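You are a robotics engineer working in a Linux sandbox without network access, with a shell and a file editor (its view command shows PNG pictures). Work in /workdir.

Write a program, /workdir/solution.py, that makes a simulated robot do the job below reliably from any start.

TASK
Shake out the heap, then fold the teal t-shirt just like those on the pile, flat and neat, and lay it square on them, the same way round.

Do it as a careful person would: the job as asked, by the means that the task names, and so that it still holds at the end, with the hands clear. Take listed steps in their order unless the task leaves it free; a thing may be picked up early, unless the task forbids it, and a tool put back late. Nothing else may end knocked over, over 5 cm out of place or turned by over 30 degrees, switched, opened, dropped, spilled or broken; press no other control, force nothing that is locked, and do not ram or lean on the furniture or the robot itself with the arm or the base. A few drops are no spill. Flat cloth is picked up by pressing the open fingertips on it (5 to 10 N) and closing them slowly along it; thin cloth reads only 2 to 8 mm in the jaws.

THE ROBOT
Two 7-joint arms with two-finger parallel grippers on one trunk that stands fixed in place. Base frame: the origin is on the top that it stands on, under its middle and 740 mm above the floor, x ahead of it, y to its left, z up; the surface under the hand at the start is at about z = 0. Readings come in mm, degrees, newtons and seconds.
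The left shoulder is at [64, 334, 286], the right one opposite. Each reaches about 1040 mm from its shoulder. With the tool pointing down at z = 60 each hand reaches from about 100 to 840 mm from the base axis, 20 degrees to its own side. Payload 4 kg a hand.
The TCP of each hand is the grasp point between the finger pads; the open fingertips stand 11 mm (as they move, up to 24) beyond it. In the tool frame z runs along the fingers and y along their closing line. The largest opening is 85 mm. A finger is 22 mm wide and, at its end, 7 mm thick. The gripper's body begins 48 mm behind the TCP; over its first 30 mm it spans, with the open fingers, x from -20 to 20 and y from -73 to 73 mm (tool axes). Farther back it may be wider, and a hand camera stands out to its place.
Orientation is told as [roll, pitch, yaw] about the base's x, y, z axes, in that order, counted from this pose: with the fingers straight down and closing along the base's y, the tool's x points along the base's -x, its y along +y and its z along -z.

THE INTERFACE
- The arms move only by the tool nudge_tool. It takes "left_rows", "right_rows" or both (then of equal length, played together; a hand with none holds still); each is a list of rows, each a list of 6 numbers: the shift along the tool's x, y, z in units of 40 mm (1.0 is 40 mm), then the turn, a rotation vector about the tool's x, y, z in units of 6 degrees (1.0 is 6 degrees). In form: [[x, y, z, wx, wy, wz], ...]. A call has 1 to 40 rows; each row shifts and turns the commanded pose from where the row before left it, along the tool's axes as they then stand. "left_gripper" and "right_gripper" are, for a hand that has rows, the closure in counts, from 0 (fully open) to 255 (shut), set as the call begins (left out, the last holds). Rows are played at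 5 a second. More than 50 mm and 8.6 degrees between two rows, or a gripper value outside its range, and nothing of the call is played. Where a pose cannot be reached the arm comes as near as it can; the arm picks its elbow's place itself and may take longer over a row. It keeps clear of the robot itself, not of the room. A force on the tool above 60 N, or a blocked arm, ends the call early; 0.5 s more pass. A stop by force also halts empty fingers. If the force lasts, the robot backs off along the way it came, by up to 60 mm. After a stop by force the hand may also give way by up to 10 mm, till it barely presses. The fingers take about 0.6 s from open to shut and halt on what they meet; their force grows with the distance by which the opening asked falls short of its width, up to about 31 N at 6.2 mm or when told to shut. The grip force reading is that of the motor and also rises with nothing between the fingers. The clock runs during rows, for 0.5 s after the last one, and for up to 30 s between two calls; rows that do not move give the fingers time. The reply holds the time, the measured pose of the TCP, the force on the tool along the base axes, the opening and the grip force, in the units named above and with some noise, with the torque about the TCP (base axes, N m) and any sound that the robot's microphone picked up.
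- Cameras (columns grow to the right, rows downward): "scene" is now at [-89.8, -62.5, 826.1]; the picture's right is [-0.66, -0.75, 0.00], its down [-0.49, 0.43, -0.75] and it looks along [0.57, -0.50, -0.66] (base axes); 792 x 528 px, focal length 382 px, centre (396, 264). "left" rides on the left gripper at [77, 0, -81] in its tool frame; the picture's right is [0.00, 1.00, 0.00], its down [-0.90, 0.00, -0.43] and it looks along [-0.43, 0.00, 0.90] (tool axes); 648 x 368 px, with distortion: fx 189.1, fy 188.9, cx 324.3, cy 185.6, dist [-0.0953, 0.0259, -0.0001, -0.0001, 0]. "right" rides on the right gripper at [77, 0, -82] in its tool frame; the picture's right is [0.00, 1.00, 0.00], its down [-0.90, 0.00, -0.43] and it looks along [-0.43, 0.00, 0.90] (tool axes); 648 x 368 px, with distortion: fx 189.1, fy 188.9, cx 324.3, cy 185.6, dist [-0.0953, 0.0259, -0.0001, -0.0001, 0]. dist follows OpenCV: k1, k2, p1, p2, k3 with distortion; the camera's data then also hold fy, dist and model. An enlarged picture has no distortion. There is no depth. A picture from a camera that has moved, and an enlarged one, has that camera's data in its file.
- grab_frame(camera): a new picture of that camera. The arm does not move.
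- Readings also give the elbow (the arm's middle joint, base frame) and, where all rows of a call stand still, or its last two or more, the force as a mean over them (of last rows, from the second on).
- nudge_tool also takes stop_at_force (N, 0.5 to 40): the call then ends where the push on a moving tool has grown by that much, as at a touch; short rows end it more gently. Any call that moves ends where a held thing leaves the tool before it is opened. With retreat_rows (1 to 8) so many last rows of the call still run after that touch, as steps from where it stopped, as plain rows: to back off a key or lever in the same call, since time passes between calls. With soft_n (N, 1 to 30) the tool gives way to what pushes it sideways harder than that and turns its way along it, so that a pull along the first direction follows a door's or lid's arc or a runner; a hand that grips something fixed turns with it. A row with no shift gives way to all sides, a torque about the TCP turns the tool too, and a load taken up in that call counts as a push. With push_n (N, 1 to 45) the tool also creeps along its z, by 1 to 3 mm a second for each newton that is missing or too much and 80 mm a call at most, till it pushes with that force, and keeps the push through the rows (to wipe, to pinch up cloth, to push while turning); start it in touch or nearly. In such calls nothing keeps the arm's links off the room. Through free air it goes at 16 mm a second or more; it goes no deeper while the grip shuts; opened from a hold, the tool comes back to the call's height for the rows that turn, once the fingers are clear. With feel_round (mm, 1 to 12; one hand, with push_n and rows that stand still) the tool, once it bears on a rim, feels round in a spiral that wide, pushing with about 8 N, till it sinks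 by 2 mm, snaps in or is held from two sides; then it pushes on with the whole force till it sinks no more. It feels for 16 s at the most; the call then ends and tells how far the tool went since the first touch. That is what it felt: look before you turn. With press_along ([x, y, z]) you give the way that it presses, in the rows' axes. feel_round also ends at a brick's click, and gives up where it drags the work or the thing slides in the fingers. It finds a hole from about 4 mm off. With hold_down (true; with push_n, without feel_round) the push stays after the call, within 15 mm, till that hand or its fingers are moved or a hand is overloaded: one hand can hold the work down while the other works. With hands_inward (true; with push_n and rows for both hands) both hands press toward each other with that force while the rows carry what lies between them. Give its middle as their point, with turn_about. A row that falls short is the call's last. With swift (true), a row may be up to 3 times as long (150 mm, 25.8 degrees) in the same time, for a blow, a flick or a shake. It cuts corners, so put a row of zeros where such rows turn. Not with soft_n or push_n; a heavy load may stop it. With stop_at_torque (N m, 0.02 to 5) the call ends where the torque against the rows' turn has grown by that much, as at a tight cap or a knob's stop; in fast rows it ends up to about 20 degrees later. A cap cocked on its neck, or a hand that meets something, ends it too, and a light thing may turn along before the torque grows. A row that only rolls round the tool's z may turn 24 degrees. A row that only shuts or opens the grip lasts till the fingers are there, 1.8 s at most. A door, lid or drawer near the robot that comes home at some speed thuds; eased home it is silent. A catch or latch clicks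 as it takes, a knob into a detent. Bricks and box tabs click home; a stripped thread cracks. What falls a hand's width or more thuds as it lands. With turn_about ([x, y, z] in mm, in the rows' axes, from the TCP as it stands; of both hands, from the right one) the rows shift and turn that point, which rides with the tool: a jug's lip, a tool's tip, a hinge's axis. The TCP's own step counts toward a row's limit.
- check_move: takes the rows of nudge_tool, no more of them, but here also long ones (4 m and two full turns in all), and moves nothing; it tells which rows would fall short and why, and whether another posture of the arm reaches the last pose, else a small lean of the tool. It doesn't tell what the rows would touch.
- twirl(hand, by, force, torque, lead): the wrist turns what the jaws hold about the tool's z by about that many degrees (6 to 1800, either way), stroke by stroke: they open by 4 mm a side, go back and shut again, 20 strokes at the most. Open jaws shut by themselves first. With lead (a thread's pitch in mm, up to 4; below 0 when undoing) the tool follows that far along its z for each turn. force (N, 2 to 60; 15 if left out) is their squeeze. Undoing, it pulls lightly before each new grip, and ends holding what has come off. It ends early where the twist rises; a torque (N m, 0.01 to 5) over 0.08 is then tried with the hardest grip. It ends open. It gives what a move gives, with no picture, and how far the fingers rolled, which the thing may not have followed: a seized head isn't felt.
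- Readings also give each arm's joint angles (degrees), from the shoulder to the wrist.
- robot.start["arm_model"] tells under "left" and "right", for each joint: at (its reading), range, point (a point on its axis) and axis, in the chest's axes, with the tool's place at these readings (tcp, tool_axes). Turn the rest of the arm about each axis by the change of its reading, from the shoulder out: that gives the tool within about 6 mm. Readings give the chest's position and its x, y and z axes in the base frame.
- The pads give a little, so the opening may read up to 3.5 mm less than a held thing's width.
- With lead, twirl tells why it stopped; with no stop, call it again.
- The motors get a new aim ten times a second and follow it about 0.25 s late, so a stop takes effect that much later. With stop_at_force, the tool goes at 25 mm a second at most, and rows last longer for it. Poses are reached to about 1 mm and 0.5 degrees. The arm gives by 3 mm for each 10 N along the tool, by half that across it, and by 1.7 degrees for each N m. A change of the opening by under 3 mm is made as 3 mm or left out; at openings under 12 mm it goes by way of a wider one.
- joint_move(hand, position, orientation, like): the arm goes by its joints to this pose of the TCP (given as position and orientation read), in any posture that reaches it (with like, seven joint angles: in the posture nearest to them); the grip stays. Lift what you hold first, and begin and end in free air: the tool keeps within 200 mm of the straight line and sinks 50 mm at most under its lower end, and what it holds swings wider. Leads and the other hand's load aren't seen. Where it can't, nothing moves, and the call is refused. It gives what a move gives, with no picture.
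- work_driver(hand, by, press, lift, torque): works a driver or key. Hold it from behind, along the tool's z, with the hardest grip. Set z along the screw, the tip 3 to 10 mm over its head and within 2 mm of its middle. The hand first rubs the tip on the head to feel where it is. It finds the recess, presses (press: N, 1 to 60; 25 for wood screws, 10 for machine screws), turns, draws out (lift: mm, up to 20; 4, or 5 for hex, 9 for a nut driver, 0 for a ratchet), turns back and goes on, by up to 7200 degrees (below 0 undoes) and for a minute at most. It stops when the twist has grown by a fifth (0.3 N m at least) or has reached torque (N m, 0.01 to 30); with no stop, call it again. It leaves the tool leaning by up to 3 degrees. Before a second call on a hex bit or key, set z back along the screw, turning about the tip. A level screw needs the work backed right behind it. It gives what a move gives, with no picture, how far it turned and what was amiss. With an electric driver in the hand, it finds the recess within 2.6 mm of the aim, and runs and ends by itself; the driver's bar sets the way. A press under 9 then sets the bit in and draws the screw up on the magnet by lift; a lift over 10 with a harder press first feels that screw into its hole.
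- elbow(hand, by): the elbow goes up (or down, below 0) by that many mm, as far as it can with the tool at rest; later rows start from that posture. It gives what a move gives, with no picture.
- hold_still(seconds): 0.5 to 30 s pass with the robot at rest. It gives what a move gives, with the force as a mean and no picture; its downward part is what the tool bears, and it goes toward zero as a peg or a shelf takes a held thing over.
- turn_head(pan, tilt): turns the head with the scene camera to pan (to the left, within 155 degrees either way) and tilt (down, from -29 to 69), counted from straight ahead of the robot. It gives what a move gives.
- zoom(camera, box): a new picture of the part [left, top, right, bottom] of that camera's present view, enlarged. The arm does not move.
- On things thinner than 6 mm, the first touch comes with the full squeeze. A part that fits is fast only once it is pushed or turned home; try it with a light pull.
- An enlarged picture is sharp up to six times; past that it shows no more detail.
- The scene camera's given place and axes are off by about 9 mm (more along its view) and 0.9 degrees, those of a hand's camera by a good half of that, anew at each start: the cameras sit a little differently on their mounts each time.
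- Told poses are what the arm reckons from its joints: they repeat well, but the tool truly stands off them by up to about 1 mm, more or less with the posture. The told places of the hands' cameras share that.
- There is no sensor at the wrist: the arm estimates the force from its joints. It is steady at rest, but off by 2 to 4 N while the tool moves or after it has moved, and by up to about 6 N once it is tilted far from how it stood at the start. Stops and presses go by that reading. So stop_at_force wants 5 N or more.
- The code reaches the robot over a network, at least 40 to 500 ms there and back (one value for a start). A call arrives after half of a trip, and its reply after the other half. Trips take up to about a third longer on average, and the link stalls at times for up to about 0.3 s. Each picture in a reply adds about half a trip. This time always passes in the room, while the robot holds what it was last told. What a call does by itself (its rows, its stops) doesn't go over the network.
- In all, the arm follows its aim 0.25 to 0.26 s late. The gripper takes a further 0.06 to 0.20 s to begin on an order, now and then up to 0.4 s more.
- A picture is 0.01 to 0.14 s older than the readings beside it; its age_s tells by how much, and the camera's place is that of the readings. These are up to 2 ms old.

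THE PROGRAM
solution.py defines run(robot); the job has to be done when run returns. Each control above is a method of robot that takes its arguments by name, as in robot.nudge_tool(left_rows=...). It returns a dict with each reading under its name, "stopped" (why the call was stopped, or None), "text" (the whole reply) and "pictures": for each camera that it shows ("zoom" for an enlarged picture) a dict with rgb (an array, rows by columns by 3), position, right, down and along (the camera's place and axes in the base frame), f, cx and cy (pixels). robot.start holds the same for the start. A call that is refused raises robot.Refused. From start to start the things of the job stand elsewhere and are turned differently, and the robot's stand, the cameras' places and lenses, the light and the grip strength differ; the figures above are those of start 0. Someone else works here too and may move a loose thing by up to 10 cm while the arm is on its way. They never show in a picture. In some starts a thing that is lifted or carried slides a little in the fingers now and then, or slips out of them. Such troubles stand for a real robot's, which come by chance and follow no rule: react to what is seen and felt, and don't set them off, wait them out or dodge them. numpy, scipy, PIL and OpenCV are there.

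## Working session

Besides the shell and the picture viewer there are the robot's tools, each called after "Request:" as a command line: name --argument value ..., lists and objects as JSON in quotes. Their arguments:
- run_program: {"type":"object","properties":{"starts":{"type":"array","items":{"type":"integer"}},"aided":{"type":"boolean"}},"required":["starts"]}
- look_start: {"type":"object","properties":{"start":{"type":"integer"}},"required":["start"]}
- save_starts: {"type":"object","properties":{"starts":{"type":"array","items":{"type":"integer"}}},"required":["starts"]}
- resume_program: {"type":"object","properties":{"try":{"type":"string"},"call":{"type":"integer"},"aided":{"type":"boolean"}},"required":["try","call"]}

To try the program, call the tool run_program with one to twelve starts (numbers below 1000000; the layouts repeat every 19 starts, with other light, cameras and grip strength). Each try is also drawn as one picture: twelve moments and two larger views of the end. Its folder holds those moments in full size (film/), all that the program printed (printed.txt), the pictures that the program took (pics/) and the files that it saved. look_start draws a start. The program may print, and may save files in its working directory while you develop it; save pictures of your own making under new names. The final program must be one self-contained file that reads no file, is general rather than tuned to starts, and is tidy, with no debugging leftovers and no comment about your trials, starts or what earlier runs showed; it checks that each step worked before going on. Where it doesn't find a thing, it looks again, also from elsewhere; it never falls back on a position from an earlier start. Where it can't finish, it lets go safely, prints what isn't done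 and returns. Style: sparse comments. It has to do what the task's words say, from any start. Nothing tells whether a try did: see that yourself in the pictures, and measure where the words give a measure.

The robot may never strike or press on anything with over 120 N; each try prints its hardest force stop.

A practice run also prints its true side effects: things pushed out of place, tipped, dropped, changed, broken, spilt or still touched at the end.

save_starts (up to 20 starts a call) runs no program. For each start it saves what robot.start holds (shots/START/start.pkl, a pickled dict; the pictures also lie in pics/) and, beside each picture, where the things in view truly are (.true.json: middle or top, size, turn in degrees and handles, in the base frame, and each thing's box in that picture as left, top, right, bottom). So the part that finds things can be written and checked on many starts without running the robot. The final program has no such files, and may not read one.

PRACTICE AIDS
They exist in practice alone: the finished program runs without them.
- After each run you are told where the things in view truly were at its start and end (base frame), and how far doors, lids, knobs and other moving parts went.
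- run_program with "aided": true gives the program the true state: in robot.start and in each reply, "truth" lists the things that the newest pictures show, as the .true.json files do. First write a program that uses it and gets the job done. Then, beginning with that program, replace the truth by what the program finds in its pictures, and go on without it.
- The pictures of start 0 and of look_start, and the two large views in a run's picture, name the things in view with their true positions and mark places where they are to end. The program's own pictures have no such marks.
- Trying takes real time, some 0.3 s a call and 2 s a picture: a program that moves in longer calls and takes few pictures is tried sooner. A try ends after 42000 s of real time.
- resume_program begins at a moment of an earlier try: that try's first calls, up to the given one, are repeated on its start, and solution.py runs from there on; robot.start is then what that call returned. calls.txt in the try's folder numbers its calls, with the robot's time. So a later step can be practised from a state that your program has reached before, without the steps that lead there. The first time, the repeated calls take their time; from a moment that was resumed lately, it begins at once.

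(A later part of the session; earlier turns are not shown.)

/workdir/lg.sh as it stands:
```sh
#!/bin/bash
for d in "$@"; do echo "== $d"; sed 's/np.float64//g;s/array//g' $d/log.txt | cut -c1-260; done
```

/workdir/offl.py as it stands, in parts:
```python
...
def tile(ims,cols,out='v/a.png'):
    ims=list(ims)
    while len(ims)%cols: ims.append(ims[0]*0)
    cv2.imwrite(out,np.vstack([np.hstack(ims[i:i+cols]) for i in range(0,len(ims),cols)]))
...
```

View /workdir/v/a.png

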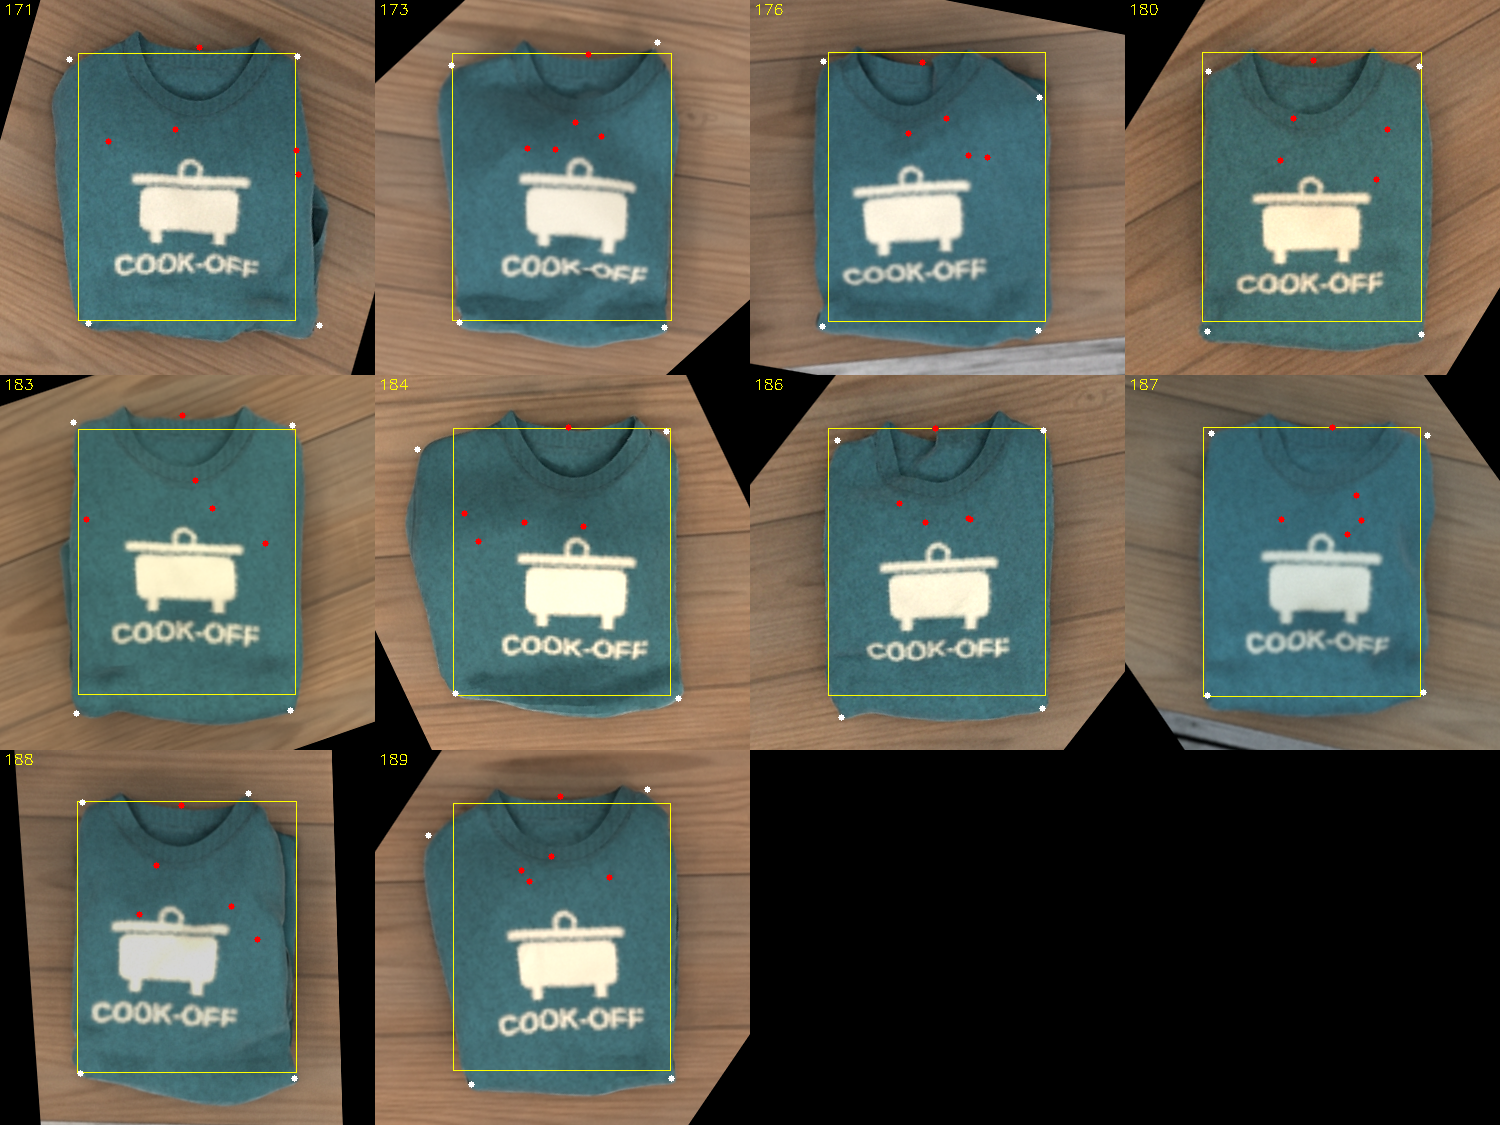

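```bash
cd /workdir && for d in runs/038* runs/039*; do echo "${d#runs/} $(grep -E ' (strip|packet|side) ' $d/log.txt | tail -4 | sed -E 's/^ *[0-9]+ //; s/(\.[0-9])[0-9]+/\1/g; s/np.float64//g; s/line \[[^]]*\] got//; s/moves//; s/ +/ /g' | tr '\n' ';' | cut -c1-230)"; done; python3 fm.py runs/039* | cut -c1-200
```

```text
038_start171 side 1 [67.9 85. ];side -1 [ 82.2 106.2];strip 421.3 173.8 6.4 8.5 sides [(58.1), (72.4)] end 339.0;packet 221.5 181.7 3.8 13.5;
038_start173 side 1 [73.2 85.2];side -1 [82.6 95. ];strip 431.5 169.5 5.1 8.9 sides [(67.3), (76.6)] end 359.3;packet 225.9 177.5 3.0 2.8;
038_start176 side 1 [ 85.1 103.8];side -1 [83.1 88.9];strip 427.9 180.9 5.4 9.2 sides [(71.1), (79.9)] end 349.3;packet 222.3 181.8 4.2 7.1;
038_start179 side 1 [73.2 94.9];side -1 [88.3 85.8];strip 425.3 172.1 4.6 8.8 sides [(68.9), (78.6)] end 345.9;packet 223.2 176.2 3.5 5.0;
038_start180 side 1 [78.5 92.1];side -1 [90.3 91. ];strip 430.1 174.6 4.4 8.0 sides [(73.4), (84.3)] end 353.7;packet 220.3 177.4 3.1 3.1;
038_start182 side -1 [103.4 96.7];SPOILT a side did not fold straight;side 1 [53.6 79.2];SPOILT a side did not fold straight;
038_start183 side 1 [82.4 98.5];side -1 [84.1 87.4];strip 422.8 177.2 4.6 7.6 sides [(74.5), (81.9)] end 340.8;packet 234.8 183.0 3.1 4.1;
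038_start184 side 1 [78.4 93.6];side -1 [ 92.5 102.6];strip 432.1 187.4 5.3 8.2 sides [(79.1), (78.3)] end 357.8;packet 226.7 194.3 3.9 3.0;
038_start186 side 1 [79.9 89.1];side -1 [76.3 92.4];strip 420.8 172.9 4.6 6.7 sides [(78.7), (73.6)] end 337.6;packet 226.2 179.4 2.9 2.1;
038_start187 side 1 [76.4 92. ];side -1 [86.2 93.9];strip 427.3 175.6 5.5 6.5 sides [(62.6), (77.0)] end 345.9;packet 223.1 179.6 2.8 2.2;
038_start188 side 1 [ 91.8 102.9];side -1 [80.8 79.9];strip 429.8 177.3 4.1 4.1 sides [(70.2), (83.0)] end 350.9;packet 233.3 175.5 3.8 6.1;
038_start189 side 1 [80.3 85.2];side -1 [82.6 97.4];strip 430.6 174.8 4.4 7.8 sides [(74.3), (79.4)] end 356.3;packet 224.7 180.1 3.3 3.7;
039_start190 side 1 [66.9 93.5] 2 (45, 14) 0;side -1 [83. 87.5] 2 (45, 14) 0;strip 426.1 170.5 7.3 8.5 sides [(68.2), (64.9)] end 381.7;packet 205.0 169.1 4.8 12.5;
039_start191 side 1 [ 64.4 100.5] 2 (45, 14) 0;side -1 [72.6 87.7] 1 (45, 14) 0;strip 423.1 168.8 7.7 13.8 sides [(72.3), (60.1)] end 372.9;packet 210.3 183.4 4.4 5.1;
039_start193 side 1 [74.9 92. ] 1 (45, 0) -1;side -1 [84.7 89.7] 1 (45, 0) -1;strip 432.4 171.9 4.6 5.3 sides [(72.0), (76.8)] end 393.6;packet 210.6 177.0 2.8 1.4;
039_start194 side 1 [61.6 88.4] 1 (45, 0) -1;side -1 [93.9 98. ] 2 (45, 0) -1;strip 420.2 173.7 6.2 11.6 sides [(73.3), (69.7)] end 369.7;packet 206.2 178.4 4.2 11.0;
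039_start195 side 1 [75.1 92.2] 1 (45, 0) 0;side -1 [77.5 84.4] 1 (45, 0) 0;strip 435.7 167.1 5.0 6.7 sides [(70.7), (73.5)] end 397.3;packet 208.1 173.4 2.4 2.1;
039_start196 side 1 [70.9 82.3] 1 (20, 0) -1;side -1 [79.6 91.7] 2 (20, 0) -1;strip 428.3 166.4 4.7 6.4 sides [(72.0), (68.7)] end 384.1;packet 211.7 171.0 2.4 2.2;
039_start197 side 1 [81. 88.6] 1 (45, 0) 0;side -1 [68.2 89.3] 1 (45, 0) 0;strip 428.4 166.4 5.5 7.5 sides [(66.4), (73.3)] end 384.0;packet 209.7 175.7 2.6 2.8;
039_start198 
039_start199 side 1 [73.3 92.5] 2 (45, 14) -1;side -1 [65.5 80.6] 1 (45, 14) -1;strip 430.1 157.3 5.6 8.4 sides [(61.3), (69.1)] end 386.5;packet 209.8 168.2 3.1 9.1;
039_start200 side 1 [79.6 90.8] 1 (45, 0) -1;side -1 [75.6 89.4] 1 (45, 0) -1;strip 419.1 170.2 5.2 11.5 sides [(73.0), (76.1)] end 364.4;packet 208.7 174.6 2.7 3.4;
039_start202 side 1 [86.7 86.7] 2 (45, 14) -1;side -1 [82.3 83.7] 1 (45, 14) -1;strip 429.3 167.3 2.4 7.4 sides [(78.4), (84.4)] end 388.2;packet 214.7 171.3 3.0 2.7;
039_start204 side 1 [59.6 88.5] 1 (45, 0) 0;side -1 [82. 87.7] 1 (45, 0) 0;strip 430.4 160.7 6.6 8.7 sides [(54.9), (71.0)] end 393.4;packet 211.7 167.5 3.2 3.4;
039_start190 fold med -120 max -122 collar 104 sides med 88 -82 max 92 -93 L 226 W 185 ink 5068.0 [-41.   9.] neck [83. 13.] eye [-3. 14.]
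039_start193 fold med -122 max -123 collar 109 sides med 82 -87 max 84 -89 L 232 W 173 ink 5216.0 [-51.  -5.] neck [ 70. -16.] eye [ 13. -21.]
039_start194 fold med -116 max -130 collar 108 sides med 90 -88 max 95 -91 L 238 W 186 ink 4608.0 [-37.  -6.] neck [88.  3.] eye [  7. -24.]
039_start195 fold med -113 max -115 collar 106 sides med 84 -85 max 86 -87 L 221 W 173 ink 4848.0 [-35.  -2.] neck [69. -8.] eye [7. 6.]
039_start196 fold med -115 max -117 collar 105 sides med 83 -86 max 85 -87 L 222 W 172 ink 4972.0 [-39.  -7.] neck [ 92. -13.] eye [-13.  -9.]
039_start197 fold med -116 max -119 collar 106 sides med 87 -83 max 90 -88 L 225 W 177 ink 5028.0 [-39.   2.] neck [89. 13.] eye [-9. 21.]
039_start199 fold med -110 max -113 collar 111 sides med 82 -87 max 84 -89 L 224 W 173 ink 4840.0 [-36.   2.] neck [89. 10.] eye [11.  4.]
039_start200 fold med -111 max -115 collar 105 sides med 91 -94 max 95 -97 L 221 W 192 ink 4176.0 [-36.   5.] neck [88. -3.] eye [-14. -18.]
039_start202 fold med -116 max -119 collar 107 sides med 81 -96 max 83 -107 L 226 W 190 ink 5168.0 [-47.  -6.] neck [98. -7.] eye [  4. -20.]
039_start204 fold med -114 max -120 collar 106 sides med 90 -84 max 93 -88 L 226 W 181 ink 4964.0 [-29.   4.] neck [90. 12.] eye [-20.  -1.]
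```

View /workdir/v/a.png

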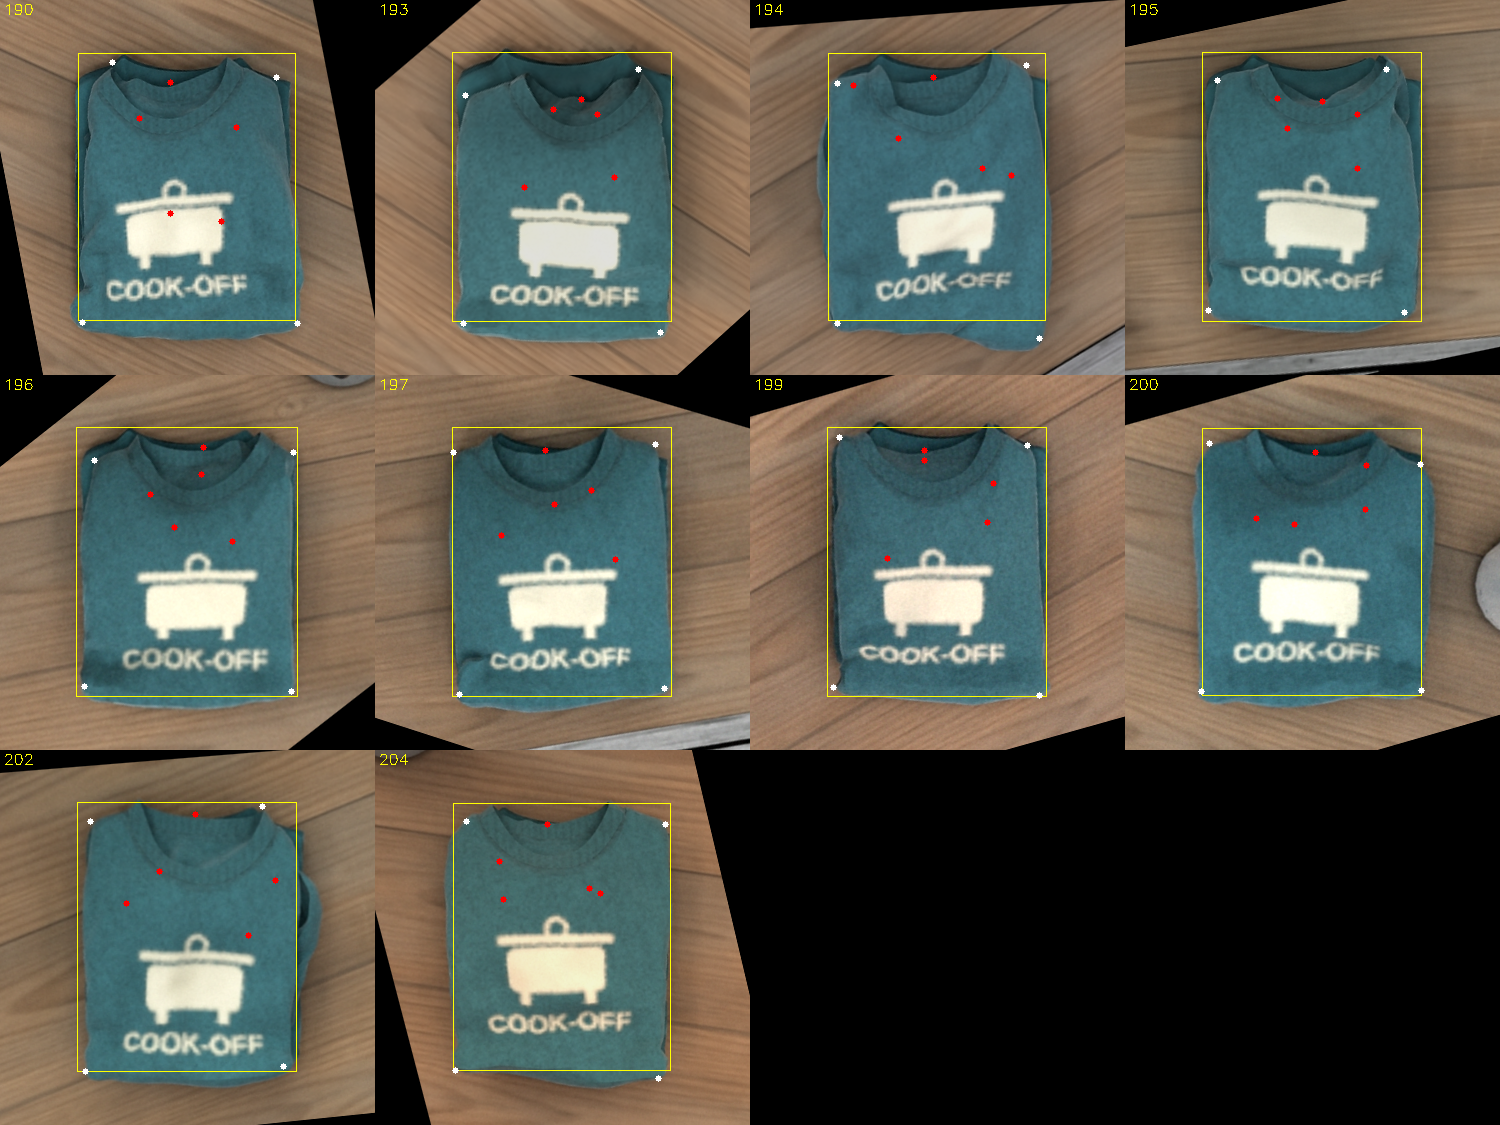

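```bash
cd /workdir && grep -h END runs/03[89]*/printed.txt | sed -E 's/.*hem/hem/' ; python3 - <<'E'
from offl import *
ims=[]
for d in sorted(glob.glob('runs/03[89]*/snap_end.png'))[2:18]:
    im=cv2.resize(cv2.imread(d),(375,300)); cv2.putText(im,d.split('start')[1][:3],(3,14),0,0.5,(0,255,255),1); ims.append(im)
tile(ims,4)
E
```

```text
hem [[45, 12, 56], [10, -87, 45], [111, -7, 43]] gap 106 top 80.0
hem [[29, 8, 57], [39, -29, 52], [104, -20, 43]] gap 39 top 84.0
hem [[43, 23, 50], [24, -40, 46], [99, 12, 43]] gap 66 top 85.0
hem [[53, 17, 45], [44, -59, 55], [99, 1, 43]] gap 76 top 82.0
hem [[31, 81, 47], [12, -62, 48], [114, 5, 42]] gap 145 top 79.0
hem [[41, 78, 43], [30, -17, 48], [110, -5, 43]] gap 96 top 80.0
hem [[32, 10, 43], [35, -26, 46], [107, 1, 50]] gap 35 top 81.0
hem [[34, 25, 56], [32, -38, 49], [107, -16, 43]] gap 64 top 85.0
hem [[59, 25, 45], [1, -57, 43], [108, 5, 43]] gap 101 top 83.0
hem [[50, 34, 48], [45, -36, 46], [110, 3, 43]] gap 70 top 78.0
hem [[54, 39, 48], [47, -39, 70], [82, 14, 46]] gap 81 top 87.0
hem [[58, 7, 53], [54, -28, 68], [66, -16, 44]] gap 39 top 91.0
hem [[79, 70, 52], [7, -56, 48], [86, 6, 43]] gap 146 top 89.0
hem [[73, 26, 45], [61, -38, 46], [71, -10, 46]] gap 66 top 97.0
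hem [[51, 31, 50], [67, -10, 45], [89, -12, 43]] gap 44 top 85.0
hem [[49, 6, 52], [59, -24, 52], [92, 12, 43]] gap 32 top 87.0
hem [[76, 12, 47], [58, -44, 50], [84, 12, 43]] gap 59 top 83.0
hem [[33, 47, 63], [76, -42, 47], [86, -1, 43]] gap 99 top 84.0
hem [[53, 28, 44], [46, -65, 43], [99, -1, 43]] gap 93 top 86.0
hem [[65, 51, 44], [44, -20, 48], [95, 14, 43]] gap 75 top 83.0
```

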